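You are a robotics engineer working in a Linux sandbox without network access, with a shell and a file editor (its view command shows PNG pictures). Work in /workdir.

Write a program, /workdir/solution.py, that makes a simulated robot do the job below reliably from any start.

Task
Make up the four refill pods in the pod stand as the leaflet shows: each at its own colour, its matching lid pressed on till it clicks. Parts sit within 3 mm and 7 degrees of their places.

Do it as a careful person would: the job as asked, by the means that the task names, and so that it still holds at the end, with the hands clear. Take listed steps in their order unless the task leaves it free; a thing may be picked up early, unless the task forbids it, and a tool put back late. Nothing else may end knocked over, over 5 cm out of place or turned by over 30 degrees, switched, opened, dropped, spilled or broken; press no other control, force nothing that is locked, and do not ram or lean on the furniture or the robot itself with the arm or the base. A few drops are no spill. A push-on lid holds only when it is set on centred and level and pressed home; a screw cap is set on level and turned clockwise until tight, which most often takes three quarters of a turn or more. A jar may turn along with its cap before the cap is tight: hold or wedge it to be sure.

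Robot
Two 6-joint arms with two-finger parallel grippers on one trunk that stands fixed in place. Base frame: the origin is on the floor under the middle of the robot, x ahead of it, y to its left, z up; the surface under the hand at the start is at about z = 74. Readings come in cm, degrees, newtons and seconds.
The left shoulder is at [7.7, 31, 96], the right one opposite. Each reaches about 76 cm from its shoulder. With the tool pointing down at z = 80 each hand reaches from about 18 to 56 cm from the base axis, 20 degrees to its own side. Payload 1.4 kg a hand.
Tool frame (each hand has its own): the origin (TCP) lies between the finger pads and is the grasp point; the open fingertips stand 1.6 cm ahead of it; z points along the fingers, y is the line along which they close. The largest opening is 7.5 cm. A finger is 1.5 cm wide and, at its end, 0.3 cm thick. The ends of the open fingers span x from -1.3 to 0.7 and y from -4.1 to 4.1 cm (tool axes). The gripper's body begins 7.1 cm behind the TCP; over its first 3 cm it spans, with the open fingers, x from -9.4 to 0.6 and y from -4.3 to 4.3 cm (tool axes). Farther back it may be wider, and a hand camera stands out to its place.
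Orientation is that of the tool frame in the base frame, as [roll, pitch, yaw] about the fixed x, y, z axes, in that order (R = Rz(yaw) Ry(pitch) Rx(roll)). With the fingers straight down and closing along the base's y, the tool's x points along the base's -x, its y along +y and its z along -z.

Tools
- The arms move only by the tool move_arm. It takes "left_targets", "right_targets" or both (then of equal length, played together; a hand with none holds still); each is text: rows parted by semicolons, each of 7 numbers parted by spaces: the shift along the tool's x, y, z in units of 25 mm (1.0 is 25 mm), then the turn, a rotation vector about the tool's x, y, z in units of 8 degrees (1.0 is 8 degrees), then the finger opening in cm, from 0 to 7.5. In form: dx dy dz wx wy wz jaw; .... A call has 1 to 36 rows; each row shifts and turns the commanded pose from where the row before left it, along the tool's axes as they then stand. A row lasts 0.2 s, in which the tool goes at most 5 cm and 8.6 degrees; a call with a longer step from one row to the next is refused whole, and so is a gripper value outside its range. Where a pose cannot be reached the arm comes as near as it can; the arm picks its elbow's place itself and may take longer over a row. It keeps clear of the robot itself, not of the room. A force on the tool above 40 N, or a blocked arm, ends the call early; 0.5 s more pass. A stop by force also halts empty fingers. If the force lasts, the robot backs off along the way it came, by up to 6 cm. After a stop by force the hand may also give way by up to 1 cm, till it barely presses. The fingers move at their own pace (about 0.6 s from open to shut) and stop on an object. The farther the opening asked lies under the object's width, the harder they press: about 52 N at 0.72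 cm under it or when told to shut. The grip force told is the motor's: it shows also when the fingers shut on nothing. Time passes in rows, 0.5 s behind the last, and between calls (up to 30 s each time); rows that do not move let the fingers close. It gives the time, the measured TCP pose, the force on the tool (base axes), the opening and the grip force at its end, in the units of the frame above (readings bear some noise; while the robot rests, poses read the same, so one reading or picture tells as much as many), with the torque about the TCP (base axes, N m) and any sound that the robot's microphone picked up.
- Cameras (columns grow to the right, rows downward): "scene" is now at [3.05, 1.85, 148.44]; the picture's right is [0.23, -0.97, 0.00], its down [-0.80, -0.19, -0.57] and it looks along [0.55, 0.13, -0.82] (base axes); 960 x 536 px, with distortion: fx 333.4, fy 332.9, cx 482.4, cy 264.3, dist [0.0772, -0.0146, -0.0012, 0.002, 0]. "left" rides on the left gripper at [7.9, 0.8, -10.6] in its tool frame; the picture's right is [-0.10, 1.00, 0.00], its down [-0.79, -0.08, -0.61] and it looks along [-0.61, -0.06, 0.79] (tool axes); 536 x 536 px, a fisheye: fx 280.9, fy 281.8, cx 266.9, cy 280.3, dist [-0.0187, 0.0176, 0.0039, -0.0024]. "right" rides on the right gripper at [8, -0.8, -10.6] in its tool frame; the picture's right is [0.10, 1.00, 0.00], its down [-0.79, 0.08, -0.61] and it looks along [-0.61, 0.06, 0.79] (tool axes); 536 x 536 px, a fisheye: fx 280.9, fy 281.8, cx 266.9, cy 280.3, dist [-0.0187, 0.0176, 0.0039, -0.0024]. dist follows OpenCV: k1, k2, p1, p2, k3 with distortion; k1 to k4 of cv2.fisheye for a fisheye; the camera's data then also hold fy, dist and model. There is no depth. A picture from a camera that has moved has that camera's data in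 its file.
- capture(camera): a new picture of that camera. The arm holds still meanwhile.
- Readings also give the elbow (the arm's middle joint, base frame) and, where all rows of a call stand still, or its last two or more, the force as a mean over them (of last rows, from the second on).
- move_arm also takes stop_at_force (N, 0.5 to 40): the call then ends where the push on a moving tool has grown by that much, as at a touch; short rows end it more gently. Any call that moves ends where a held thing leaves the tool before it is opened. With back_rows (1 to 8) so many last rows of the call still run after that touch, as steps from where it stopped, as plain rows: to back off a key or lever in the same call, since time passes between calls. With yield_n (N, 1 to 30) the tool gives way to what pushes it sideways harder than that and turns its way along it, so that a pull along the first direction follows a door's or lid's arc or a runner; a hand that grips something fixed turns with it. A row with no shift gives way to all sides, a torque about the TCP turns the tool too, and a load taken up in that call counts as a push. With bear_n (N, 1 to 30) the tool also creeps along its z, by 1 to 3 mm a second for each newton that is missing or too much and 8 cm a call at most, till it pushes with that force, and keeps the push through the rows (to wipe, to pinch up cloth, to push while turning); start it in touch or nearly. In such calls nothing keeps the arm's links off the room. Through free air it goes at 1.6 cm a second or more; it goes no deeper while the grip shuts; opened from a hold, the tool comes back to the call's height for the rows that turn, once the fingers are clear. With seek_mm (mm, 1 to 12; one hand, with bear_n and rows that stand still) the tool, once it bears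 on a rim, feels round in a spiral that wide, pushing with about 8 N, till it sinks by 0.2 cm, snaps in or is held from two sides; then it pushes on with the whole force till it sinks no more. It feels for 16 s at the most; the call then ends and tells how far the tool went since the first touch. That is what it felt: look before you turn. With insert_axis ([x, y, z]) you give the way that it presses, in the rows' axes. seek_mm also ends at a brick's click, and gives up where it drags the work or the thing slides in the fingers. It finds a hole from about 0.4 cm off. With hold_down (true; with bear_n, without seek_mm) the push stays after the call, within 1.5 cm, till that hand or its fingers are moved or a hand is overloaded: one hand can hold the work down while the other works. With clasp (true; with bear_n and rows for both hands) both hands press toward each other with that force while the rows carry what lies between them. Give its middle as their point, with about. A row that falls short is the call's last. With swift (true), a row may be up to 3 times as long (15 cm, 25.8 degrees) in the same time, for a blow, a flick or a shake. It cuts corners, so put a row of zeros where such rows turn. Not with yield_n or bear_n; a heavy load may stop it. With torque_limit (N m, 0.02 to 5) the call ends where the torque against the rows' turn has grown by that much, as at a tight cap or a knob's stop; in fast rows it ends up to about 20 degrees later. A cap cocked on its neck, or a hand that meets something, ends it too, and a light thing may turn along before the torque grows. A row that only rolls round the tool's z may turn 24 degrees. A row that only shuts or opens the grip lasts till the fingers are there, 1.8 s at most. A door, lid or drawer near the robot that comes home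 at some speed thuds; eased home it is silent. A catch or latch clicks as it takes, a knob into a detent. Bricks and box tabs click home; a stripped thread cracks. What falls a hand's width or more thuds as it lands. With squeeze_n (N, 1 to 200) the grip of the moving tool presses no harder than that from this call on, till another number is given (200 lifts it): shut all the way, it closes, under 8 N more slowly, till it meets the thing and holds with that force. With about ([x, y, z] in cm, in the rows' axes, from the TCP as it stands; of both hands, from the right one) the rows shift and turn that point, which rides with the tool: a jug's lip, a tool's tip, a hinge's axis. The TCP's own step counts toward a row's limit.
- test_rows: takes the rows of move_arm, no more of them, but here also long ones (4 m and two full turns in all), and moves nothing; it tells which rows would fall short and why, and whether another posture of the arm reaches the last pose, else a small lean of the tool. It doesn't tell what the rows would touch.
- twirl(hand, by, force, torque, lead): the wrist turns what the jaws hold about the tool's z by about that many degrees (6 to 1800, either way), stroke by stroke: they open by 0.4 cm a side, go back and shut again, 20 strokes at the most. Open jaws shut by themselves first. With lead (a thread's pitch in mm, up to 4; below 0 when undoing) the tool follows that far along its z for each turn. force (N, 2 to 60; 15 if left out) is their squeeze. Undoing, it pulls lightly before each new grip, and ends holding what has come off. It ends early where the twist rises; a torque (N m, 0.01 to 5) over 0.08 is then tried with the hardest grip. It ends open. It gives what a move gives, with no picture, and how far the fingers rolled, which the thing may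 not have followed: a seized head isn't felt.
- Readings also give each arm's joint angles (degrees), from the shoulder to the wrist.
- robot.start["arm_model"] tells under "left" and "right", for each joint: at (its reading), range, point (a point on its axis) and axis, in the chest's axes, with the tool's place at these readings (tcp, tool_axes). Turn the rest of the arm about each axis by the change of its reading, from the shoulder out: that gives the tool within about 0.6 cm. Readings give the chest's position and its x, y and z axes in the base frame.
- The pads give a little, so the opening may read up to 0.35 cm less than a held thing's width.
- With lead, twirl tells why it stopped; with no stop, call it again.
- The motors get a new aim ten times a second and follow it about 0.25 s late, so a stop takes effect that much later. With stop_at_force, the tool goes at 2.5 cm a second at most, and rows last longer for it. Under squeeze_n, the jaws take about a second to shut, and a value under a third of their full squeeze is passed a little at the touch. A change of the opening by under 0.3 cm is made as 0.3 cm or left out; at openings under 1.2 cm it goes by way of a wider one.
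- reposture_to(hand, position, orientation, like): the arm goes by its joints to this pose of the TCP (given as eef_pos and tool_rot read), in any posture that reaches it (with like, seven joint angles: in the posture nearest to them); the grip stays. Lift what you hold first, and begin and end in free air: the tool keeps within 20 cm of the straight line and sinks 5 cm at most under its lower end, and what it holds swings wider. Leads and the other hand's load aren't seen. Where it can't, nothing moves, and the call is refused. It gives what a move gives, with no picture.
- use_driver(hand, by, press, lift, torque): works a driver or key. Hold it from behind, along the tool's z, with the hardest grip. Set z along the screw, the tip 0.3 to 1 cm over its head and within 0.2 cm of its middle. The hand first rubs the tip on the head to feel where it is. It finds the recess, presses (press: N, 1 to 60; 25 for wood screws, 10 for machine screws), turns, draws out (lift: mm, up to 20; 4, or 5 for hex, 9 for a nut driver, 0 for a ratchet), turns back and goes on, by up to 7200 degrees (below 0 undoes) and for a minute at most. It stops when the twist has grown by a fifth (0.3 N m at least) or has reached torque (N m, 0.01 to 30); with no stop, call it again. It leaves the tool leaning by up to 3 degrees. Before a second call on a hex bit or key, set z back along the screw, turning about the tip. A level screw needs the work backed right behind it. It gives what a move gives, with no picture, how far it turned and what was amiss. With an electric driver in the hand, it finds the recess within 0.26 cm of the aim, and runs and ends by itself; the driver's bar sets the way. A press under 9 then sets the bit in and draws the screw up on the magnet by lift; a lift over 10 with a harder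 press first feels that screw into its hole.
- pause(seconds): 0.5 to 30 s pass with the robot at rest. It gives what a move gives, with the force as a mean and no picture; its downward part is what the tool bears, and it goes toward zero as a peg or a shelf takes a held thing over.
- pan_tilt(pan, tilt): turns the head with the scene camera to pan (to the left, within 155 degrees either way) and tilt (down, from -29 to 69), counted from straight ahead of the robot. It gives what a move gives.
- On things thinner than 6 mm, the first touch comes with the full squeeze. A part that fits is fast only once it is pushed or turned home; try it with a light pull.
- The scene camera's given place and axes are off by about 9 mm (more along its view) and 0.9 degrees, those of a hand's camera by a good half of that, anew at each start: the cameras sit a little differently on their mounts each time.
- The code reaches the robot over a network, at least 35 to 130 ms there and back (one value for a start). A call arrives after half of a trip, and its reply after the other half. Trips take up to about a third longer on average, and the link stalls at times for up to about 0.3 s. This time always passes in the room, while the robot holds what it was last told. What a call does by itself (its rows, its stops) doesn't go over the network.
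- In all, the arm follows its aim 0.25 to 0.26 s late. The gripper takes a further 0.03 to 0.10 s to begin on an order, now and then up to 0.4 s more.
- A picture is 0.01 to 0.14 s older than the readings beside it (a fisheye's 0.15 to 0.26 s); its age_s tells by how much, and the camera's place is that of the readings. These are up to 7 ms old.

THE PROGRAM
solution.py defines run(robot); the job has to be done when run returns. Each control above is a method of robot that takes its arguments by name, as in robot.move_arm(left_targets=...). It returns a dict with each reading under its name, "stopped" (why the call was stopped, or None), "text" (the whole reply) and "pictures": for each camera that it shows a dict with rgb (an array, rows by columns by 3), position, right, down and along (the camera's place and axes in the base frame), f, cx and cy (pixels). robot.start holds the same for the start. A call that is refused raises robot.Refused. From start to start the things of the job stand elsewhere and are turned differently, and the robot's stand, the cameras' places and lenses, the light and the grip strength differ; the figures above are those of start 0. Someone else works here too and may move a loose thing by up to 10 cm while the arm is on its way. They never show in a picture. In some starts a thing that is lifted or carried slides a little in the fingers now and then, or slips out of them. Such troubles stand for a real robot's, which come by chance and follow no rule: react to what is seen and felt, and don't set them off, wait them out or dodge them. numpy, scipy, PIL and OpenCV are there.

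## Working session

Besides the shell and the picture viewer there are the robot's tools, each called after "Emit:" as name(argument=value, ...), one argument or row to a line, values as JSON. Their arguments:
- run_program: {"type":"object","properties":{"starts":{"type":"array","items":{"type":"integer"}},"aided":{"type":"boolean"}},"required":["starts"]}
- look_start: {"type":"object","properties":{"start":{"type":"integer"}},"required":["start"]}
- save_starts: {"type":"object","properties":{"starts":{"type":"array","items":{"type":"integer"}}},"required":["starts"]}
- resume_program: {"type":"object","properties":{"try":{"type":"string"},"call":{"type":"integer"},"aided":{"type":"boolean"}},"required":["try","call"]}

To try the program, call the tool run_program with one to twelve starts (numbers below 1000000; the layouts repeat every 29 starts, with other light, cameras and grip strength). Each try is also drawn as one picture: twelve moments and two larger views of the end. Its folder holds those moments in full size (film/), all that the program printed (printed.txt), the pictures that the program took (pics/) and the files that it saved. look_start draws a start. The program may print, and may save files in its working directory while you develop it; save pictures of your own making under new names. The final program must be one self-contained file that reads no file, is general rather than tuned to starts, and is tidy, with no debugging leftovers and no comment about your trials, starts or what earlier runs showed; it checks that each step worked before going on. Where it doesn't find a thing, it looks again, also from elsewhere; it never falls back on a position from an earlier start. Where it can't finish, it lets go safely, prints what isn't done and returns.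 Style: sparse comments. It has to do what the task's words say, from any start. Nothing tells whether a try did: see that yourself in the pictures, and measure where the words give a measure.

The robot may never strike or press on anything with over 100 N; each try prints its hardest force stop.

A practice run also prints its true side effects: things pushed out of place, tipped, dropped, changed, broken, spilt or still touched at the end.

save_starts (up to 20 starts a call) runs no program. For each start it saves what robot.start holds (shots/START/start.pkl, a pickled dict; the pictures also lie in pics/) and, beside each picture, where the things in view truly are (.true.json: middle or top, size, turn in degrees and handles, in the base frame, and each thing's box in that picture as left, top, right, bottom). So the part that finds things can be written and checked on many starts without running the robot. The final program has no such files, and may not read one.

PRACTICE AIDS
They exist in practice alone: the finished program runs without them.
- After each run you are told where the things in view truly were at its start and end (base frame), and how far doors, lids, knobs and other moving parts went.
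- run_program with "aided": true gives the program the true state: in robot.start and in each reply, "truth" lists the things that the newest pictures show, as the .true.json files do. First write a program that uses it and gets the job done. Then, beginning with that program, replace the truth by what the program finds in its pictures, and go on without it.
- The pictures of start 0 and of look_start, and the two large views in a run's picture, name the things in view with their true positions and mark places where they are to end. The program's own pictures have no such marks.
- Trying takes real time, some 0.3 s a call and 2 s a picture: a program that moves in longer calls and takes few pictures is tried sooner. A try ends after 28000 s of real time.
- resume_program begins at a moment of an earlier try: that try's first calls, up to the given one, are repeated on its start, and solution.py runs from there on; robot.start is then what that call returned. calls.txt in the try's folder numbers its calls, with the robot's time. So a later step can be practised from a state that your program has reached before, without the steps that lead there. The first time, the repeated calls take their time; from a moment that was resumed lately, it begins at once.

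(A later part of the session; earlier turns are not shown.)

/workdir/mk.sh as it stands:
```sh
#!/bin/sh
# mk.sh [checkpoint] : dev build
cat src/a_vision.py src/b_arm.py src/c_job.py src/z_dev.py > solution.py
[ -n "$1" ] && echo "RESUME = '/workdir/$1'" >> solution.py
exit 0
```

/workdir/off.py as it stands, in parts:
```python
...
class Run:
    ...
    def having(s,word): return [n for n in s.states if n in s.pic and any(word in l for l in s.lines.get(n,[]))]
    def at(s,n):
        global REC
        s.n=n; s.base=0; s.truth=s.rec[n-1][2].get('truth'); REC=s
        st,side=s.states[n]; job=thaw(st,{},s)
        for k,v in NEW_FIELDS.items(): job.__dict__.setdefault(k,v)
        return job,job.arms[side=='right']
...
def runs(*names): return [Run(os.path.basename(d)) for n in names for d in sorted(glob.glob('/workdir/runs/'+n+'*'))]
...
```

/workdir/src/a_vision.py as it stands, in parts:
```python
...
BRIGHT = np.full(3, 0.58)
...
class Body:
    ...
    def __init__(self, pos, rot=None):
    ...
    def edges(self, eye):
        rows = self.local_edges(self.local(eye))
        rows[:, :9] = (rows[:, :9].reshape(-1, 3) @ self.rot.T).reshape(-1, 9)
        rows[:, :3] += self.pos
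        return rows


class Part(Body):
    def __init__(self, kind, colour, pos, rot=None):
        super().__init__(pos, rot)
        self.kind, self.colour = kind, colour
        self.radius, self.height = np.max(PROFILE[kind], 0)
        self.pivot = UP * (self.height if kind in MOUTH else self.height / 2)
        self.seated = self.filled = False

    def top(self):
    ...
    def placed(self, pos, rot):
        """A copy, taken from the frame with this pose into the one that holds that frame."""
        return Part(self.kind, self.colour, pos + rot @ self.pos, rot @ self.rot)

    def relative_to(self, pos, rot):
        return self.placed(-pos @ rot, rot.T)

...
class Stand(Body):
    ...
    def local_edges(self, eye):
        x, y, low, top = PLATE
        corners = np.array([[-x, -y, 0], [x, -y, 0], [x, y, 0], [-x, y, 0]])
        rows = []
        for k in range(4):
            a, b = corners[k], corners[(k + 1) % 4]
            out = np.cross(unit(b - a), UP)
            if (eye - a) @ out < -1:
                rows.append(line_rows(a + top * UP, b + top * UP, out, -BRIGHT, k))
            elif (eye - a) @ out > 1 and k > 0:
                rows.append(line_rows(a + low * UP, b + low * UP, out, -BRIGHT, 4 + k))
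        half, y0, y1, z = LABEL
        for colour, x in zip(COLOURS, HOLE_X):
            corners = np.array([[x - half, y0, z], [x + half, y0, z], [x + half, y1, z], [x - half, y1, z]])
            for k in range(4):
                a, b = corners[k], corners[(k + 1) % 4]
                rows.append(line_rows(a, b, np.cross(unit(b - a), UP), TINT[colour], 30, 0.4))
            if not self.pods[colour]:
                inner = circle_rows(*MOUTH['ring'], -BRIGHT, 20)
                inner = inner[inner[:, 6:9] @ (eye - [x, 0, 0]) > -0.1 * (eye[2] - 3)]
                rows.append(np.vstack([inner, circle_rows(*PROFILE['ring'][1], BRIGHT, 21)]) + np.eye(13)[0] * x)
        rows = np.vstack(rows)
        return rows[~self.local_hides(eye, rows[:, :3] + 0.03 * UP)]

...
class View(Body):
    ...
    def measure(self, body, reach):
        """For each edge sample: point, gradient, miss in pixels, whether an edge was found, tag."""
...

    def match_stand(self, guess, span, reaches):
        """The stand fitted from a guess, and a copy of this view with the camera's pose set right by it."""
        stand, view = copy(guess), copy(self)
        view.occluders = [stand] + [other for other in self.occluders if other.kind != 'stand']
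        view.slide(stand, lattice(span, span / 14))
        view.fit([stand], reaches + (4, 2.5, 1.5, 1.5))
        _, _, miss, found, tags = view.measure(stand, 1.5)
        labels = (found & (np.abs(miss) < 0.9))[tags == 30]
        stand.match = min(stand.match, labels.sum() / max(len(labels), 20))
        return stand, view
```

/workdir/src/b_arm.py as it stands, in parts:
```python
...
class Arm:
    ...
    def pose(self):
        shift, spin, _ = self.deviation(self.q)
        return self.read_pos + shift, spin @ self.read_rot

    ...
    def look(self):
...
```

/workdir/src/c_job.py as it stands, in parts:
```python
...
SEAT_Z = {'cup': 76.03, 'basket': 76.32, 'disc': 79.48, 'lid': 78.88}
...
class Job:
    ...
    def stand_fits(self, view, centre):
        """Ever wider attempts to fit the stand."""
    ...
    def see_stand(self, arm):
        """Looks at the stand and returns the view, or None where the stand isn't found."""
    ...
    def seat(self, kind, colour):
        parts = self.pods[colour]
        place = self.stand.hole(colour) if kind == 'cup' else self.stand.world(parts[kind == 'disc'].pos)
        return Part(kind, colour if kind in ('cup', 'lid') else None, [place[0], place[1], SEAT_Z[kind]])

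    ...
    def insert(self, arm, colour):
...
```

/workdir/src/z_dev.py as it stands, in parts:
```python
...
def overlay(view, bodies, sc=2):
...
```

```bash
cd /workdir; cat src/c_job.py
```

```text
KINDS = ('cup', 'basket', 'disc', 'lid')
GRIP = np.array([-0.1, 0.0, 1.15])  # the point between the pads that a held part's axis runs through
TIP = np.array([0.58, 0.0, 1.6])  # the lowest corner of the fingertips
WIDTH = {'cup': 5.05, 'basket': 3.7, 'disc': 1.14, 'lid': 5.05}
TIP_HEIGHT = {'cup': 2.05, 'basket': 2.9, 'disc': 0.42, 'lid': 1.2}  # of the fingertips above the foot
SEAT_Z = {'cup': 76.03, 'basket': 76.32, 'disc': 79.48, 'lid': 78.88}
ENTRY_Z = {'cup': 77.6, 'basket': 79.55, 'disc': 80.1, 'lid': 80.1}
TIP_FLOOR_Z = {'cup': 77.75, 'basket': 79.72, 'disc': 79.6, 'lid': 77.75}
SQUEEZE = 15
PARK = {'left': np.array([29.0, 42.0, 95.0]), 'right': np.array([29.0, -30.0, 95.0])}


class Trouble(Exception):
    """A step did not work; the hand is clear of things and the step may be tried afresh."""


def grasp_pose(part, yaw, tilt):
    rot = tool(yaw, tilt)
    point = part.world(UP * TIP_HEIGHT[part.kind]) + UP * (rot @ (GRIP - TIP))[2]
    return point - rot @ GRIP, rot


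def raised(pose, height):
    return pose[0] + UP * height, pose[1]


def apart(pose, other):
    return np.linalg.norm(pose[0] - other[0]), np.linalg.norm(turn_of(pose[1] @ other[1].T))


def clearance(pose, opening, things):
    """The least gap between a hand, with its camera, and the things."""
    fingers = Fingers(*pose, opening)
    outlines = [fingers.outline(side)[[7, 0, 1, 2, 3, 4, 5]] for side in (-1, 1)]
    points = np.vstack([np.linspace(a, b, 5) for outline in outlines for a, b in zip(outline, outline[1:])])
    points = fingers.world(np.vstack([points, [8.2, 0, -11.0]]))
    room = np.r_[np.zeros(len(points) - 1), 2.6]
    return min([np.min(thing.gap(points) - room) for thing in things], default=9.0)


class Job:
    def __init__(self, robot):
        self.arms = [Arm(robot, 'left'), Arm(robot, 'right')]
        self.active = self.arms[0]
        self.stand = None
        self.pods = {colour: [] for colour in COLOURS}
        self.closed = set()
        self.loose = []
        self.shunned = []  # things that stand for places where no part should be set down
        self.lost_at = None

    # Seeing

    def things(self):
        return ([self.stand] if self.stand else []) + self.loose

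    def look(self, arm):
        view = arm.look()
        self.furnish(view, arm)
        return view

    def furnish(self, view, arm):
        view.held = arm.held and arm.held.placed(*arm.pose())
        view.occluders = self.things() + [view.held] * bool(arm.held)

    def see_parts(self, arm, centre, span):
        """Looks at the loose parts around a place, and returns those that it finds."""
        view = self.look(arm)
        found = view.find_parts(centre, span)
        if found:
            view.occluders = [thing for thing in view.occluders if thing not in self.loose] + found
            view.fit(found, (2.5, 1.5, 1.5))
            arm.learn(view)
        trace('parts', arm, view, found)
        found = [part for part in found if part.match > 0.55]
        self.loose = found + [old for old in self.loose if not any(
            flat_distance(old.pos, new.pos) < 3 or new.colour and str(new) == str(old) for new in found)]
        return found

    def stand_fits(self, view, centre):
        """Ever wider attempts to fit the stand."""
        if self.stand:
            guess = Stand(self.stand.pos, self.stand.yaw(), self.pods)
            guess.slack[[0, 1, 5]] = 0.4, 0.4, 1.5 * DEG
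            yield view.match_stand(guess, 1.0, ())
            yield view.match_stand(guess, 2.5, (9, 7, 5))
        place, yaw = view.find_stand(centre, 22)
        for half in (0, np.pi):
            yield view.match_stand(Stand(place, yaw + half, self.pods), 2.5, (12, 9, 7, 5))

    def see_stand(self, arm):
        """Looks at the stand and returns the view, or None where the stand isn't found."""
        fits = []
        for fit in self.stand_fits(self.look(arm), arm.pose()[0]):
            fits.append(fit)
            if fit[0].match > 0.8:
                break
        stand, view = max(fits, key=lambda fit: fit[0].match)
        trace('stand', arm, view, [stand])
        if stand.match < 0.6:
            return None
        self.stand = stand
        arm.learn(view)
        self.furnish(view, arm)
        return view

    def see_held(self, arm, view):
        """Measures how the part lies in the hand; it may have slid since it was taken."""
        fits = []
        for slid in (False, True):
            self.furnish(view, arm)
            part = view.held.doubt(0.4, 0.4, 6 * DEG) if slid else view.held.doubt(0.06, 0.06, 0.7 * DEG)
            if slid:
                view.slide(part, lattice(0.9, 0.06) @ view.rot.T)
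            if part.kind == 'disc':
                view.spin_disc(part, lattice(0.15, 0.05) @ view.rot.T)
            view.fit([part], (6, 4) * slid + (3, 2, 1.5, 1.5), camera=False)
            trace('held', arm, view, [part])
            fits.append((part.match - 0.2 * slid, part))
            if part.match > 0.8:
                break
        match, part = max(fits, key=lambda fit: fit[0])
        if match > 0.4:
            arm.held = part.relative_to(*arm.pose())
        self.furnish(view, arm)

    def pod(self, view, colour):
        """The parts of a pod as things of their own in a view."""
        parts = [part.placed(self.stand.pos, self.stand.rot) for part in self.pods[colour]]
        for part in parts:
            part.seated, part.filled = True, part is not parts[-1]
        view.occluders = [self.stand.without(colour)] + parts + self.loose + [view.held] * bool(view.held)
        return parts

    def seat(self, kind, colour):
        parts = self.pods[colour]
        place = self.stand.hole(colour) if kind == 'cup' else self.stand.world(parts[kind == 'disc'].pos)
        return Part(kind, colour if kind in ('cup', 'lid') else None, [place[0], place[1], SEAT_Z[kind]])

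    def see_seat(self, view, colour):
        """Measures where the cup, and the basket in it, sit in the play of their hole."""
        parts = [part.doubt(0.06, 0.02, 0) for part in self.pod(view, colour)[:2]]
        view.fit(parts, (3, 2, 1.5, 1.5), camera=False)
        trace('pod', None, view, parts)
        for k, part in enumerate(parts):
            if part.match > 0.65 and part.seen > 14 and flat_distance(part.pos, self.stand.hole(colour)) < 0.3:
                self.pods[colour][k] = part.relative_to(self.stand.pos, self.stand.rot)

    def sits(self, view, colour):
        """Whether the last part of a pod is seen in its seat."""
        part = self.pod(view, colour)[-1].doubt(0.1, 0.1, 2 * DEG)
        seat = part.pos
        if part.kind == 'disc':
            view.spin_disc(part, lattice(0.2, 0.05))
        view.fit([part], (3, 2, 1.5, 1.5), camera=False)
        trace('pod', None, view, [part])
        if not view.confirms(part) or part.lean() > 6 * DEG or abs(part.pos[2] - seat[2]) > (0.5 if part.kind == 'lid' else 0.25):
            return False
        part = Part(part.kind, part.colour, [part.pos[0], part.pos[1], seat[2]])
        self.pods[colour][-1] = part.relative_to(self.stand.pos, self.stand.rot)
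        return True

    def survey(self, arm, x, y):
        """Brings a camera over a place; a held part stays upright."""
        place = np.array([x, y, 93.0])
        self.use(arm)
        yaw = arm.bearing(place)
        rot = self.carrying(arm, place, yaw)[1] if arm.held else tool(yaw, 12 * DEG)
        while not arm.reaches(place, rot) and flat_distance(place, arm.points[0]) > 34:
            place = place - heading(yaw)
        self.travel(arm, (place, rot))
        return place + 3 * heading(yaw)

    def find_stand(self, arm):
        spots = [(41, 14), (36, 26), (36, 0), (48, 14), (30, 14), (44, 36), (40, -14)]
        for x, y in ([self.stand.pos[:2] - [4, 0]] if self.stand else []) + spots:
            self.survey(arm, x, y)
            if self.see_stand(arm):
                return
        raise Trouble('the stand is not to be seen')

    def find(self, kind, colour):
        """The known loose parts of a kind; where there are none, it looks all over the table."""
        spots = [(44, 48), (44, -19)][::1 if kind in ('cup', 'basket') else -1]
        spots += [(42, 24), (40, 2), (44, -36), (42, 62), (30, -20), (30, 20), (30, 48), (52, 12)]
        while True:
            known = [part for part in self.loose if part.kind == kind and part.colour in (None, colour)]
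            if not self.lost_at and (known or not spots):
                return known
            spot, self.lost_at = self.lost_at or spots.pop(0), None
            arm = self.nearest_arms(spot)[0]
            self.see_parts(arm, self.survey(arm, *spot), 20)

    # Moving

    def nearest_arms(self, place):
        return sorted(self.arms, key=lambda arm: flat_distance(place, arm.points[0]))

    def use(self, arm):
        if arm is not self.active:
            self.park(self.active)
        self.active = arm

    def park(self, arm):
        self.travel(arm, (PARK[arm.side], tool(0, 0)))

    def move(self, arm, *poses, pace=3.0):
        """Moves a hand and notices when its part has slipped out."""
        arm.move(*poses, pace=pace)
        if arm.held and arm.opening < WIDTH[arm.held.kind] - 0.8:
            part, arm.held, self.lost_at = arm.held, None, tuple(arm.pose()[0][:2])
            arm.move((arm.pose()[0] + 4 * UP, None))
            arm.jaw = OPEN
            raise Trouble(f'the {part} slipped out of the hand')

    def travel(self, arm, goal):
        """Goes to a pose by a way that is clear of everything on the table."""
        for _ in range(2):
            start, poses = arm.pose(), []
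            if flat_distance(start[0], goal[0]) > 1.5:
                way = np.linspace(start[0], goal[0], 20) * [1, 1, 0]
                hang = max(1.8, start[0][2] - arm.held.placed(*start).pos[2] if arm.held else 0)
                level = hang + 1.0 + max([TRAY_Z + 3.8] + [thing.top() for thing in self.things() if thing.gap(way).min() < 12])
                poses = [raised(pose, level - pose[0][2]) for pose in (start, goal) if pose[0][2] < level - 0.3]
            self.move(arm, *poses, goal)
            if apart(arm.pose(), goal)[0] < 0.8:
                return
        raise Trouble(f'the {arm.side} hand did not get to its place')

    def settle(self, arm, pos, across, height=0.15):
        """Works off what the soft joints fall short by, and tells whether the hand got down to the place."""
        for attempt in range(4):
            miss = arm.pose()[0] - pos
            if np.hypot(*miss[:2]) < across and abs(miss[2]) < height or miss[2] > (0.3 if attempt else 0.6):
                break
            self.move(arm, (pos, None), pace=1.0)
        trace('settle', arm, pos)
        return arm.pose()[0][2] - pos[2] < 0.3

    def back_off(self, arm, why):
        self.move(arm, (arm.pose()[0] + 4 * UP, None), pace=1.5)
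        raise Trouble(why)

    # Planning

    def best_yaw(self, arm, part, tilt):
        """The cost and the heading of the best grasp of a part where it is, or None."""
        things = [thing for thing in self.loose if flat_distance(thing.pos, part.pos) > 1.5] + [self.stand]
        for colour in COLOURS:
            if flat_distance(self.stand.hole(colour), part.pos) < 1.5:
                things[-1] = self.stand.without(colour)
        far = flat_distance(part.pos, arm.points[0]) > 45 and tilt > 25 * DEG
        options = []
        for swing in (0, -15, 15, -30, 30, -45, 45, -60, 60, -80, 80)[:7 if far else 11]:
            yaw = arm.bearing(part.pos) + swing * DEG
            gap = clearance(grasp_pose(part, yaw, tilt), WIDTH[part.kind] + 1.4, things)
            options.append((abs(swing) / 60 + 6 * max(0.0, 0.9 - gap), yaw))
        for cost, yaw in sorted(options):
            pose = grasp_pose(part, yaw, tilt)
            if arm.reaches(*raised(pose, max(3.0, 85.0 - pose[0][2]))) and arm.reaches(*pose):
                return cost, yaw
        return None

    def plan(self, arm, part, goal, steepest=45 * DEG):
        """The tilt and the heading with which an arm can take a part and set it down at a goal."""
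        reach = max(flat_distance(place, arm.points[0]) for place in (part.pos, goal.pos))
        plans = []
        for tilt in np.arange(8 * DEG, steepest, 4 * DEG):
            if reach < 47 + 27 * np.sin(tilt) and len(plans) < 2:
                take = self.best_yaw(arm, part, tilt)
                put = take and self.best_yaw(arm, goal, tilt)
                if put:
                    plans.append((take[0] + put[0] + tilt / (12 * DEG), tilt, take[1]))
        return min(plans)[1:] if plans else None

    def free_spots(self, kind):
        """Stand-ins for a part at places on the bare table that both arms reach, the handiest first."""
        spots = lattice(24, 2.0) + [36, 0, TABLE_Z]
        spots = spots[(spots[:, 0] > 27) & np.all([thing.gap(spots) > 6 for thing in self.things() + self.shunned], 0)]
        spots = sorted(spots, key=lambda spot: max(flat_distance(spot, arm.points[0]) for arm in self.arms) + abs(spot[0] - 33))
        return [Part(kind, None, spot) for spot in spots[:30]]

    def held_tilt(self, arm):
        axis = arm.held.rot[:, 2]
        return np.arctan2(-axis[0], -axis[2])

    def carrying(self, arm, foot, yaw):
        """The hand's pose that has its part upright with its foot at a place."""
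        rot = tool(yaw, self.held_tilt(arm))
        rot = turn(np.cross(rot @ arm.held.rot[:, 2], UP)) @ rot
        return foot - rot @ arm.held.pos, rot

    # Handling

    def take(self, arm, part, tilt, yaw):
        kind = part.kind
        self.use(arm)
        arm.jaw = WIDTH[kind] + 1.4
        lift = part.height - TIP_HEIGHT[kind] + 2.0
        for _ in range(3):
            self.travel(arm, raised(grasp_pose(part, yaw, tilt), lift))
            self.loose.remove(part)
            part = next((new for new in self.see_parts(arm, part.pos, 12)
                         if str(new) == str(part) and flat_distance(new.pos, part.pos) < 2.5), None)
            if part is None:
                raise Trouble(f'a {kind} has left its place')
            pose = grasp_pose(part, yaw, tilt)
            distance, angle = apart(raised(pose, lift), arm.pose())
            if distance < 1.0 and angle < 2 * DEG:
                break
        arm.move(raised(pose, lift - 1.5), raised(pose, 0.5), pace=1.0)
        if self.settle(arm, pose[0] + 0.5 * UP, 0.3, 0.5):
            arm.move((pose[0], None), pace=1.0)
        if not self.settle(arm, pose[0], 0.12):
            self.back_off(arm, f'the fingers did not get round the {part}')
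        reply = arm.grip(0.0, squeeze_n=SQUEEZE)
        trace('grip', arm, reply)
        if abs(arm.opening - WIDTH[kind] + 0.1) > 0.45:
            arm.grip(WIDTH[kind] + 1.4)
            self.back_off(arm, f'the grasp of the {part} missed')
        self.loose.remove(part)
        if part.pos[2] > TABLE_Z + 0.2:
            self.shunned.append(part)
        arm.held = part.relative_to(*arm.pose())
        arm.held.pos[1] -= arm.held.world(UP * TIP_HEIGHT[kind])[1]

    def release(self, arm):
        kind, arm.held = arm.held.kind, None
        arm.grip(WIDTH[kind] + (0.7 if kind == 'disc' else 1.2))
        arm.move((arm.pose()[0] + 3.7 * UP, None), pace=1.5)

    def set_down(self, arm):
        """Sets the held part down on a free spot of the table."""
        for _ in range(4):
            options = ((spot, self.best_yaw(arm, spot, self.held_tilt(arm))) for spot in self.free_spots(arm.held.kind))
            spot, (_, yaw) = next((option for option in options if option[1]), (None, (0, 0)))
            if spot is None:
                break
            self.travel(arm, self.carrying(arm, spot.pos + 5 * UP, yaw))
            view = self.look(arm)
            self.see_held(arm, view)
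            if view.share('table', lattice(3.5, 0.25) + spot.pos) < 0.9:
                self.shunned.append(spot)
                continue
            pose = self.carrying(arm, spot.pos, yaw)
            self.move(arm, raised(pose, 0.8), pace=1.5)
            self.move(arm, (pose[0] - 0.05 * UP, None), pace=0.5)
            trace('settle', arm, pose[0])
            self.loose.append(Part(arm.held.kind, arm.held.colour, spot.pos))
            return self.release(arm)
        raise Trouble('there is no free spot on the table')

    def insert(self, arm, colour):
        kind = arm.held.kind

        def at(z):
            return self.carrying(arm, self.seat(kind, colour).pos * [1, 1, 0] + UP * z, grasp[1])

        hover = ENTRY_Z[kind] + (1.5 if kind == 'lid' else 1.0)
        grasp, planned_for = None, None
        for _ in range(5):
            if grasp is None or flat_distance(planned_for, self.stand.hole(colour)) > 2.5:
                planned_for = self.stand.hole(colour)
                grasp = self.best_yaw(arm, self.seat(kind, colour), self.held_tilt(arm))
                if grasp is None:
                    return self.set_down(arm)
            self.travel(arm, at(hover))
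            view = self.see_stand(arm)
            if view is None:
                self.find_stand(arm)
                continue
            self.see_held(arm, view)
            if self.pods[colour]:
                self.see_seat(view, colour)
            distance, angle = apart(at(hover), arm.pose())
            if distance < 0.8 and angle < 3 * DEG:
                break
        else:
            raise Trouble(f'the {arm.held} could not be lined up')
        arm.clicked = False
        entry, down = at(ENTRY_Z[kind] + 0.25), at(SEAT_Z[kind])
        down = raised(down, max(0.0, TIP_FLOOR_Z[kind] - (down[0] + down[1] @ TIP)[2]))
        self.move(arm, entry, pace=1.0)
        self.settle(arm, entry[0], 0.1 if kind == 'cup' else 0.06, 0.25)
        for goal in np.linspace(entry[0], down[0], int((entry[0] - down[0])[2] / 1.1) + 2)[1:]:
            self.move(arm, (goal, None), pace=0.6)
            if not self.settle(arm, goal, 0.3, 0.25):
                self.back_off(arm, f'the {arm.held} did not go in')
        self.release(arm)
        self.pods[colour].append(self.seat(kind, colour).relative_to(self.stand.pos, self.stand.rot))
        if not self.check(arm, colour):
            self.pods[colour].pop()
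            self.lost_at = tuple(self.stand.hole(colour)[:2])
            raise Trouble(f'the {kind} does not sit right')
        if arm.clicked and kind == 'lid':
            self.closed.add(colour)

    def check(self, arm, colour):
        """Whether the last part of a pod sits right, seen from here or else from higher up."""
        for _ in range(2):
            view = self.see_stand(arm)
            if view and self.sits(view, colour):
                return True
            pos, rot = arm.pose()
            arm.jaw = OPEN
            self.travel(arm, (pos + 3 * UP + 2 * rot[:, 1] - 2 * heading(arm.bearing(pos)), rot))
        return False

    def press(self, colour):
        """Presses a lid with the shut fingertips until it clicks."""
        lid = self.seat('lid', colour)
        arm, (tilt, yaw) = next(((arm, plan) for arm in [self.active] + self.arms
                                 for plan in [self.plan(arm, lid, lid)] if plan), (None, (0, 0)))
        if arm is None:
            raise Trouble('the lid is out of reach')
        self.use(arm)
        rot = arm.pose()[1]
        if flat_distance(arm.pose()[0], lid.pos) > 1.5:
            rot = tool(yaw, tilt)
            self.travel(arm, raised(grasp_pose(lid, yaw, tilt), 3.7))
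            if not self.check(arm, colour):
                raise Trouble('the lid does not sit right')
            return
        touch = lid.world(UP * lid.height) - rot @ TIP
        arm.grip(0.0)
        arm.move((touch + 0.4 * UP, None), pace=1.0)
        self.settle(arm, touch + 0.4 * UP, 0.12, 0.3)
        arm.clicked, depth, idle = False, 0.0, arm.force[2]
        while not arm.clicked and arm.force[2] - idle < 32 and arm.force[2] < 35 and depth < 4.5:
            step = 0.9 if depth == 0 else 0.4 if arm.force[2] - idle < 22 else 0.2
            depth += step
            stopped = arm.move((arm.pose()[0] - step * UP, None), pace=0.3)['stopped']
            trace('settle', arm, touch)
            if stopped:
                break
        arm.move((arm.pose()[0] + (depth + 2.5) * UP, None), pace=1.5)
        if not arm.clicked:
            raise Trouble('the lid did not click')
        self.closed.add(colour)

    def fetch(self, kind, colour):
        """Takes a part for a pod; where no arm can bring it there alone, it goes to a spot between the arms."""
        parts = self.find(kind, colour)
        if not parts:
            raise Trouble(f'no {kind} is to be seen')
        trace('checkpoint', None, self)
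        seat = self.seat(kind, colour)
        arms, steepest = self.nearest_arms(seat.pos), 45 * DEG
        least = self.plan(arms[0], seat, seat)
        if least is None:
            raise Trouble('the pod is out of reach')
        if kind in ('disc', 'lid'):
            steepest = max(21 * DEG, least[0] + 5 * DEG)
        for arm in arms:
            for part in sorted(parts, key=lambda part: -flat_distance(part.pos, arm.points[0])):
                plan = self.plan(arm, part, seat, steepest)
                if plan:
                    trace('plan', arm, part, colour, plan)
                    return self.take(arm, part, *plan)
        part = min(parts, key=lambda part: flat_distance(part.pos, seat.pos))
        arm = self.nearest_arms(part.pos)[0]
        for spot in self.free_spots(kind)[:8]:
            plan = self.plan(arm, part, spot)
            if plan:
                trace('plan', arm, part, spot.pos, plan)
                self.take(arm, part, *plan)
                return self.set_down(arm)
        raise Trouble(f'the {part} is out of reach')

    def done(self, kind, colour):
        return colour in self.closed if kind == 'lid' else len(self.pods[colour]) > KINDS.index(kind)

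    def complete(self, kind, colour):
        """Does one step of the leaflet for one pod, trying afresh after each trouble."""
        troubles = 0
        for _ in range(24):
            if self.done(kind, colour) or troubles > 5:
                break
            try:
                if len(self.pods[colour]) == len(KINDS):
                    self.press(colour)
                elif self.active.held:
                    self.insert(self.active, colour)
                else:
                    self.fetch(kind, colour)
            except Trouble as trouble:
                print(f'{colour} pod: {trouble}')
                trace('trouble', None, trouble)
                troubles += 1 + 2 * str(trouble).endswith('to be seen')
        if self.active.held:
            self.set_down(self.active)

    def work(self):
        if not self.stand:
            self.find_stand(self.active)
        for step, kind in enumerate(KINDS):
            for colour in sorted(COLOURS, key=lambda c: -flat_distance(self.stand.hole(c), self.arms[0].points[0])):
                if len(self.pods[colour]) >= step:
                    self.complete(kind, colour)
        self.park(self.active)
        print('closed:', sorted(self.closed))


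def run(robot):
    Job(robot).work()
```

```bash
cd /workdir; cat src/z_dev.py; cat off.py; cat tmp/vs.py; cat tmp/t1.py
```

```text
# ---------------------------------------------------------------- development hooks
import pickle as _pickle, time as _time, traceback as _tb, os as _os
np.set_printoptions(suppress=True, precision=2, linewidth=200)


def log(*a):
    with open('debug.txt', 'a') as f:
        print(*[round(float(x), 2) if isinstance(x, (float, np.floating)) else x for x in a], file=f)


class Recorder:
    def __init__(self, robot):
        self._r, self.start, self.Refused, self.n, self.rec, self.truth = robot, robot.start, robot.Refused, 0, [], robot.start.get('truth')
        global REC
        REC = self

    def __getattr__(self, name):
        def call(**k):
            self.n += 1
            r = getattr(self._r, name)(**k)
            s = dict(r)
            if r.get('pictures'):
                s['pictures'] = {c: {a: b for a, b in p.items() if a != 'rgb'} for c, p in r['pictures'].items()}
            self.rec.append((name, k, s))
            if r.get('truth'):
                self.truth = r['truth']
            if name != 'capture':
                extra = [l for l in r['text'].split('\n') if l and not l.startswith(('left_', 'right_', 'time', 'chest', 'head', 'left joints', 'right joints', 'truth'))]
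                if extra:
                    log('   #%d' % self.n, extra)
            return r
        return call

    def save(self):
        _pickle.dump(dict(start=dict(self.start), rec=self.rec, states=self.states), open('rec.pkl', 'wb'))


def overlay(view, bodies, sc=2):
    im = cv2.resize(np.clip(view.rgb[..., ::-1] * 120, 0, 255).astype(np.uint8), None, fx=sc, fy=sc, interpolation=cv2.INTER_CUBIC)
    for b in bodies:
        P, g, m, f, t = view.measure(b, 1.5)
        for u, ok in zip(view.project(P), f & (np.abs(m) < .9)):
            cv2.circle(im, tuple(np.round(((u + .5) * sc - .5) * 16).astype(int)), 12, (0, 255, 255) if ok else (255, 0, 255), -1, cv2.LINE_AA, 4)
    return im


NAMES = {'cup': 'pod cup', 'lid': 'pod lid', 'basket': 'coffee basket', 'disc': 'spreader disc', 'stand': 'pod stand'}


def true_of(b):
    T = [t for t in (REC.truth or []) if t['name'] == NAMES[b.kind]]
    if not T:
        return ''
    t = min(T, key=lambda t: flat_distance(t['centre'], b.pos))
    return 'TRUE %s %s tilt %s' % (t['centre'][:2], t['foot_top_z'], t['tilt']) + (' yaw %s' % t['yaw'] if b.kind == 'stand' else '')


def trace(what, arm, *a):
    n = '#%d' % REC.n
    if what in ('parts', 'stand', 'held', 'pod'):
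        view, bodies = a
        if what == 'parts':
            log(n, what, arm.side, 'moved', view.moved[:3], view.moved[3:] / DEG, '|', '; '.join('%s %.1f %.1f %.2f m%.2f' % (b, *b.pos, b.match) for b in bodies))
        elif what == 'stand':
            b = bodies[0]
            log(n, what, b.pos, b.yaw() / DEG, 'm', b.match, b.seen, 'moved', view.moved[:3], view.moved[3:] / DEG)
        else:
            for b in bodies:
                log(n, what, str(b), b.pos, 'lean', b.rot[:2, 2] / DEG, 'm', b.match, b.seen, 'moved', b.moved[:3], true_of(b))
        key = REC.n
        if getattr(REC, 'key', None) != key:
            REC.key, REC.bodies = key, []
        REC.bodies += bodies
        cv2.imwrite('v%03d.jpg' % key, overlay(view, REC.bodies)[:760], [cv2.IMWRITE_JPEG_QUALITY, 85])
    elif what == 'checkpoint':
        _pickle.dump(freeze(a[0], {}), open('ck%03d.pkl' % (REC.n + REC.base), 'wb'))
    elif what == 'settle':
        log(n, what, arm.pose()[0] - a[0], 'F', arm.force, 'w', arm.opening)
    elif what == 'grip':
        log(n, what, arm.opening, a[0][arm.side + '_finger_force'])
    elif what == 'plan':
        log('\n' + n, 'PLAN', arm.side, str(a[0]), a[0].pos, '->', a[1], 'tilt', a[2][0] / DEG, 'swing', (a[2][1] - arm.bearing(a[0].pos)) / DEG, 't', REC.rec[-1][2].get('time'))
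    else:
        log(n, what.upper(), *a)


def freeze(o, memo):
    if isinstance(o, (Job, Arm, Body)):
        if id(o) not in memo:
            memo[id(o)] = d = {'__c': type(o).__name__}
            d.update({k: freeze(v, memo) for k, v in vars(o).items() if k != 'robot'})
        return memo[id(o)]
    if isinstance(o, dict):
        return {k: freeze(v, memo) for k, v in o.items()}
    return type(o)(freeze(v, memo) for v in o) if isinstance(o, (list, tuple)) else o


def thaw(o, memo, robot):
    if isinstance(o, dict) and '__c' in o:
        if id(o) not in memo:
            memo[id(o)] = x = object.__new__(globals()[o['__c']])
            x.__dict__.update({k: thaw(v, memo, robot) for k, v in o.items() if k != '__c'})
            if o['__c'] in ('Job', 'Arm'):
                x.robot = robot
        return memo[id(o)]
    if isinstance(o, dict):
        return {k: thaw(v, memo, robot) for k, v in o.items()}
    return type(o)(thaw(v, memo, robot) for v in o) if isinstance(o, (list, tuple)) else o


_look = Job.look


def _look_hook(self, arm):
    REC.states[REC.n + 1] = freeze(self, {}), arm.side
    return _look(self, arm)


Job.look = _look_hook


def _run(robot):
    robot.states = {}
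    robot.base = 0
    if RESUME:
        robot.base = int(RESUME[-7:-4])
        job = thaw(_pickle.load(open(RESUME, 'rb')), {}, robot)
        for k, v in NEW_FIELDS.items():
            job.__dict__.setdefault(k, v)
        job.work()
    else:
        Job(robot).work()


NEW_FIELDS = {}
RESUME = ''


def run(robot):
    rec = Recorder(robot)
    t0 = _time.time()
    try:
        _run(rec)
    except Exception:
        log(_tb.format_exc())
        print(_tb.format_exc()[-600:])
    finally:
        rec.save()
        log('calls', rec.n, 'wall', _time.time() - t0, 'cpu', _time.process_time())
"""Offline access to recorded states: for r in Run(name): job,arm = r.at(n)."""
import sys,os,pickle,glob,cv2,numpy as np
_src=open('/workdir/solution.py').read().split("\nRESUME = '/")[0]
exec(compile(_src,'/workdir/solution.py','exec'),globals())
Job.look=_look
LOG=[]
def log(*a): LOG.append(' '.join(str(round(float(x),2)) if isinstance(x,(float,np.floating)) else str(x) for x in a))
class Run:
    def __init__(s,name):
        s.d=d=glob.glob('/workdir/runs/'+name+'*')[0]; s.name=os.path.basename(d); L=pickle.load(open(d+'/rec.pkl','rb')); s.rec=L['rec']; s.states=L['states']; s.start=L['start']
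        pics=sorted([p for p in glob.glob(d+'/pics/*.png') if not os.path.basename(p).startswith('000')],key=lambda p:int(os.path.basename(p).split('_')[0]))
        caps=[i+1 for i,r in enumerate(s.rec) if r[2].get('pictures')]; s.pic=dict(zip(caps,pics[len(pics)-len(caps):]))
        s.lines={}
        for l in open(d+'/debug.txt'):
            if l.startswith('#'): s.lines.setdefault(int(l[1:].split()[0]),[]).append(l)
    def having(s,word): return [n for n in s.states if n in s.pic and any(word in l for l in s.lines.get(n,[]))]
    def at(s,n):
        global REC
        s.n=n; s.base=0; s.truth=s.rec[n-1][2].get('truth'); REC=s
        st,side=s.states[n]; job=thaw(st,{},s)
        for k,v in NEW_FIELDS.items(): job.__dict__.setdefault(k,v)
        return job,job.arms[side=='right']
    def capture(s,camera):
        r=dict(s.rec[s.n-1][2]); r['pictures']={c:dict(p,rgb=cv2.imread(s.pic[s.n])[...,::-1].copy()) for c,p in r['pictures'].items()}; return r
    def true(s,kind,pos):
        T=[t for t in s.truth or [] if t['name']==NAMES[kind]]
        if T:
            t=min(T,key=lambda t:np.linalg.norm(np.array(t['centre'])-pos))
            if np.linalg.norm(np.array(t['centre'])-pos)<3: return t
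def runs(*names): return [Run(os.path.basename(d)) for n in names for d in sorted(glob.glob('/workdir/runs/'+n+'*'))]
os.makedirs('/workdir/tmp/rp',exist_ok=True); os.chdir('/workdir/tmp/rp')
import sys,cv2,numpy as np,glob
# vs.py dir cols half scale n n n ... : crops round the fingertips
d=sys.argv[1]; d=d if '/' in d else glob.glob('runs/'+d+'*')[0]; cols,h,sc=int(sys.argv[2]),int(sys.argv[3]),float(sys.argv[4]); ims=[]
for n in sys.argv[5:]:
    im=cv2.imread(f'{d}/v{int(n):03d}.jpg'); im=cv2.copyMakeBorder(im,400,400,400,400,0)[400+450-h:400+450+h,400+534-h:400+534+h]
    im=cv2.resize(im,None,fx=sc,fy=sc,interpolation=cv2.INTER_CUBIC if sc>1 else cv2.INTER_AREA); cv2.putText(im,n,(5,20),0,.7,(0,0,255),2); ims.append(im)
while len(ims)%cols: ims.append(ims[0]*0)
cv2.imwrite('tmp/a.png',np.vstack([np.hstack(ims[i:i+cols]) for i in range(0,len(ims),cols)]))
import sys; sys.path.insert(0,'/workdir')
from off import *
import time
def fix(job):
    if job.stand: job.stand.pods=job.pods
    job.lost_at=None; job.shunned=[]
r=Run('009_start4')
for n in (214,221,437,232,406):
    job,arm=r.at(n); fix(job); t=time.time()
    print(n,[(s.pos[:2].round(1),round(s.yaw()/DEG),round(s.match,2)) for s,v in job.stand_fits(job.look(arm),arm.pose()[0])],time.time()-t)
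for n in (475,497):
    job,arm=r.at(n); fix(job); job.see_parts(arm,arm.pose()[0],20); print(LOG[-1])
r=Run('009_start16')
for n in r.having('held'):
    job,arm=r.at(n); fix(job); LOG.clear(); v=job.see_stand(arm); job.see_held(arm,v); print('\n'.join(l[:150] for l in LOG[1:]))
```

```bash
cd /workdir; cat > tmp/t2.py <<'E'
import sys; sys.path.insert(0,'/workdir')
from off import *
def fix(job):
    if job.stand: job.stand.pods=job.pods
    job.lost_at=None; job.shunned=[]
r=Run('009_start4')
ims=[]
for n in (214,437):
    job,arm=r.at(n); fix(job)
    fits=list(job.stand_fits(job.look(arm),arm.pose()[0]))
    s,v=max(fits,key=lambda f:f[0].match)
    _,_,miss,found,tags=v.measure(s,1.5)
    ok=found&(np.abs(miss)<.9)
    print(n,s.match,{int(t):(int(ok[tags==t].sum()),int((tags==t).sum())) for t in np.unique(tags)})
    ims.append(overlay(v,[s])[:700,100:1000])
cv2.imwrite('/workdir/tmp/a.png',np.hstack(ims))
E
./mk.sh; python3 tmp/t2.py
```

```text
214 0.6 {0: (14, 17), 1: (13, 13), 3: (3, 3), 6: (51, 53), 30: (12, 19)}
437 0.7142857142857143 {0: (17, 19), 1: (12, 12), 6: (38, 46), 30: (15, 21)}
```

View /workdir/tmp/a.png

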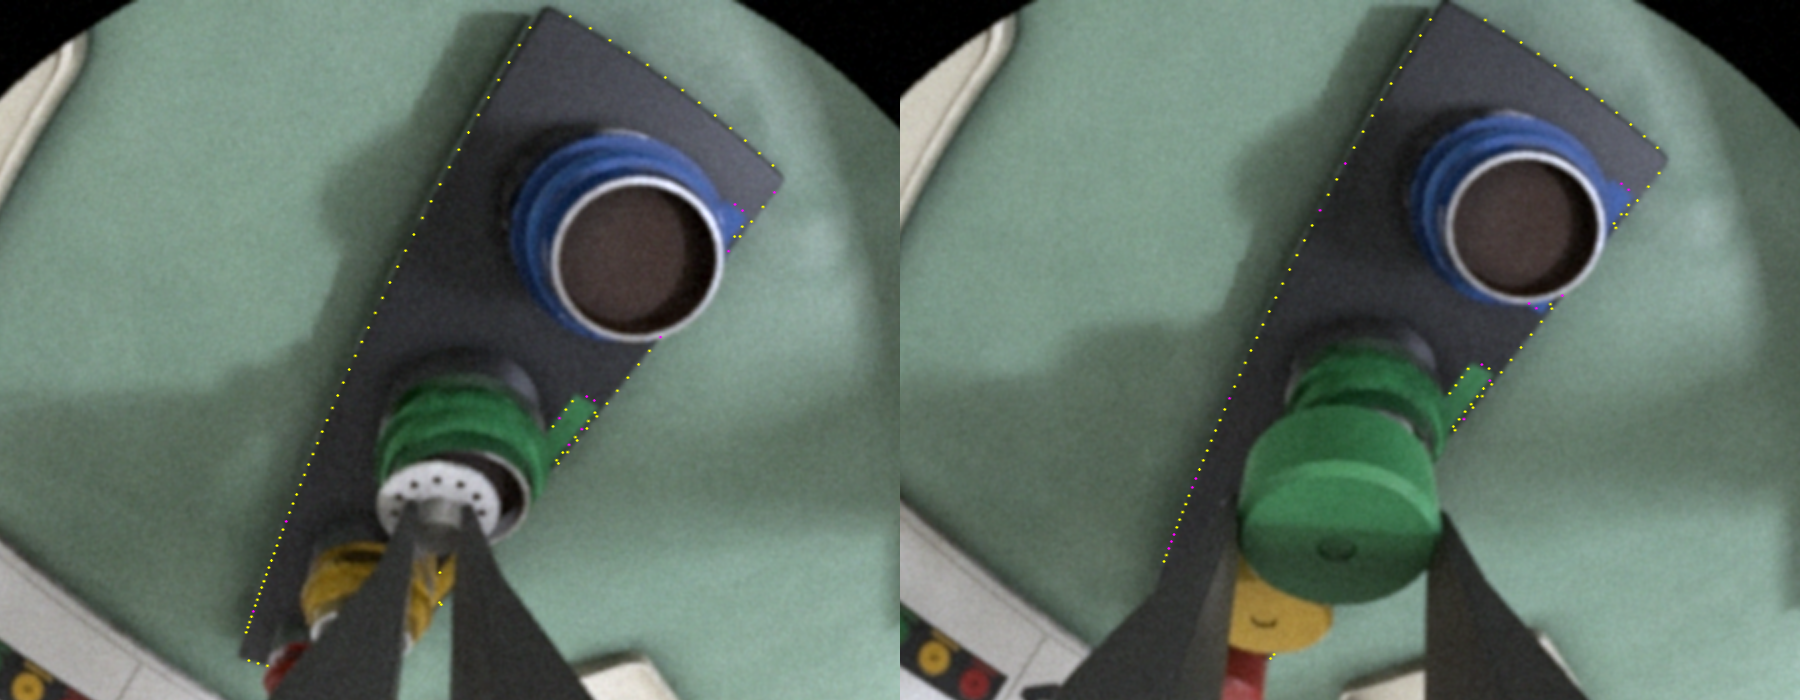

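```bash
cd /workdir; python3 - <<'E'
import re
p='src/a_vision.py'; s=open(p).read()
s=s.replace("""        return Part(self.kind, self.colour, pos + rot @ self.pos, rot @ self.rot)
""","""        return Part(self.kind, self.colour, pos + rot @ self.pos, rot @ self.rot, self.seated)
""")
s=s.replace("""    def __init__(self, kind, colour, pos, rot=None):""","""    def __init__(self, kind, colour, pos, rot=None, seated=False):""")
s=s.replace("""        self.seated = self.filled = False
""","""        self.seated, self.filled = seated, False
""")
s=s.replace("""            if not self.pods[colour]:
                inner""","""            if self.pods[colour]:
                rows.append([part for part in self.pods[colour] if part.kind != 'disc'][-1].edges(eye))
            else:
                inner""")
s=s.replace("""        _, _, miss, found, tags = view.measure(stand, 1.5)
        labels = (found & (np.abs(miss) < 0.9))[tags == 30]
        stand.match = min(stand.match, labels.sum() / max(len(labels), 20))
""","""        _, _, miss, found, tags = view.measure(stand, 1.5)
        good = found & (np.abs(miss) < 0.9)
        # Plate, labels and pods must each bear the fit out.
        stand.match = min([stand.match] + [(good[group].sum() + allowance) / max(group.sum() + allowance, 20)
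                                           for group, allowance in ((tags == 40, 0), (tags == 30, 12 * known))])
""")
s=s.replace("def match_stand(self, guess, span, reaches):","def match_stand(self, guess, span, reaches, known=False):")
s=s.replace("out, -BRIGHT, k))","out, -BRIGHT, 40))").replace("out, -BRIGHT, 4 + k))","out, -BRIGHT, 40))")
s=s.replace("# Plate, labels and pods must each bear the fit out.","# The plate and the labels must each bear the fit out; pods may hide the labels of a known stand.")
open(p,'w').write(s)
p='src/c_job.py'; s=open(p).read()
s=s.replace("view.match_stand(guess, 1.0, ())","view.match_stand(guess, 1.0, (), known=True)").replace("view.match_stand(guess, 2.5, (9, 7, 5))","view.match_stand(guess, 2.5, (9, 7, 5), known=True)")
s=s.replace("""        for part in parts:
            part.seated, part.filled = True, part is not parts[-1]
""","""        for part in parts[:-1]:
            part.filled = True
""")
s=s.replace("[place[0], place[1], SEAT_Z[kind]])","[place[0], place[1], SEAT_Z[kind]], seated=True)")
s=s.replace("part = Part(part.kind, part.colour, [part.pos[0], part.pos[1], seat[2]])","part = Part(part.kind, part.colour, [part.pos[0], part.pos[1], seat[2]], seated=True)")
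s=s.replace("""        arm.held = part.relative_to(*arm.pose())
        arm.held.pos[1] -=""","""        arm.held = part.relative_to(*arm.pose())
        arm.held.seated = False
        arm.held.pos[1] -=""")
open(p,'w').write(s)
E
./mk.sh; cat > tmp/t2.py <<'E'
import sys; sys.path.insert(0,'/workdir')
from off import *
def fix(job):
    if job.stand: job.stand.pods=job.pods
    for ps in job.pods.values():
        for p in ps: p.seated=True
    job.lost_at=None; job.shunned=[]
for r in runs('009'):
  out=[]
  for n in r.having('stand'):
    job,arm=r.at(n); fix(job)
    v=job.see_stand(arm)
    out.append('%d:%s'%(n,'%.2f'%job.stand.match if v else '--'))
  print(r.name,' '.join(out))
E
python3 tmp/t2.py
```

```text
009_start16 2:0.82 11:0.88 17:0.78 24:0.80 31:0.74 38:0.93 44:0.82 51:0.93 57:0.78 64:0.95 66:0.95 73:0.72 80:0.87 88:0.75 95:0.83 103:0.74 110:0.76 120:0.72 130:-- 140:0.69 159:0.65 161:0.71 167:0.69 185:0.65 190:0.68 209:0.69 214:0.67 222:-- 233:-- 248:-- 267:0.67 269:0.69 280:-- 293:-- 313:0.74 323:0.61 336:-- 356:0.73 358:0.71 364:-- 377:--
009_start4 2:0.96 11:0.86 17:0.75 24:0.95 32:0.83 39:0.98 41:0.97 48:0.81 55:0.94 61:0.79 68:0.91 79:0.79 87:0.85 98:0.78 106:0.80 117:0.74 124:0.76 134:0.65 159:0.82 166:0.73 191:0.76 201:0.79 214:0.76 221:0.70 232:0.69 237:0.74 361:0.79 363:0.85 374:0.64 388:0.61 406:0.87 415:0.69 429:0.70 437:0.83
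```

```bash
cd /workdir; cat > tmp/t2.py <<'E'
import sys; sys.path.insert(0,'/workdir')
from off import *
def fix(job):
    if job.stand: job.stand.pods=job.pods
    for ps in job.pods.values():
        for p in ps: p.seated=True
    job.lost_at=None; job.shunned=[]
r=Run('009_start16')
ims=[]
for n in (130,222,293,364):
    job,arm=r.at(n); fix(job)
    s,v=next(job.stand_fits(job.look(arm),arm.pose()[0]))
    _,_,miss,found,tags=v.measure(s,1.5)
    ok=found&(np.abs(miss)<.9)
    print(n,s.match,{int(t):(int(ok[tags==t].sum()),int((tags==t).sum())) for t in np.unique(tags)})
    ims.append(overlay(v,[s])[100:700,100:1000])
cv2.imwrite('/workdir/tmp/a.png',np.vstack([np.hstack(ims[:2]),np.hstack(ims[2:])]))
E
python3 tmp/t2.py
```

```text
130 0.46153846153846156 {20: (142, 148), 21: (39, 157), 30: (108, 112), 40: (12, 26)}
222 0.5925925925925926 {20: (39, 119), 21: (67, 123), 30: (102, 112), 40: (16, 27)}
293 0.5658198614318707 {1: (0, 11), 2: (0, 10), 20: (54, 123), 21: (52, 125), 24: (2, 11), 25: (1, 9), 30: (109, 109), 40: (27, 35)}
364 0.5598958333333334 {1: (26, 37), 2: (34, 49), 20: (0, 41), 21: (0, 43), 24: (15, 45), 25: (16, 27), 30: (104, 112), 40: (20, 30)}
```

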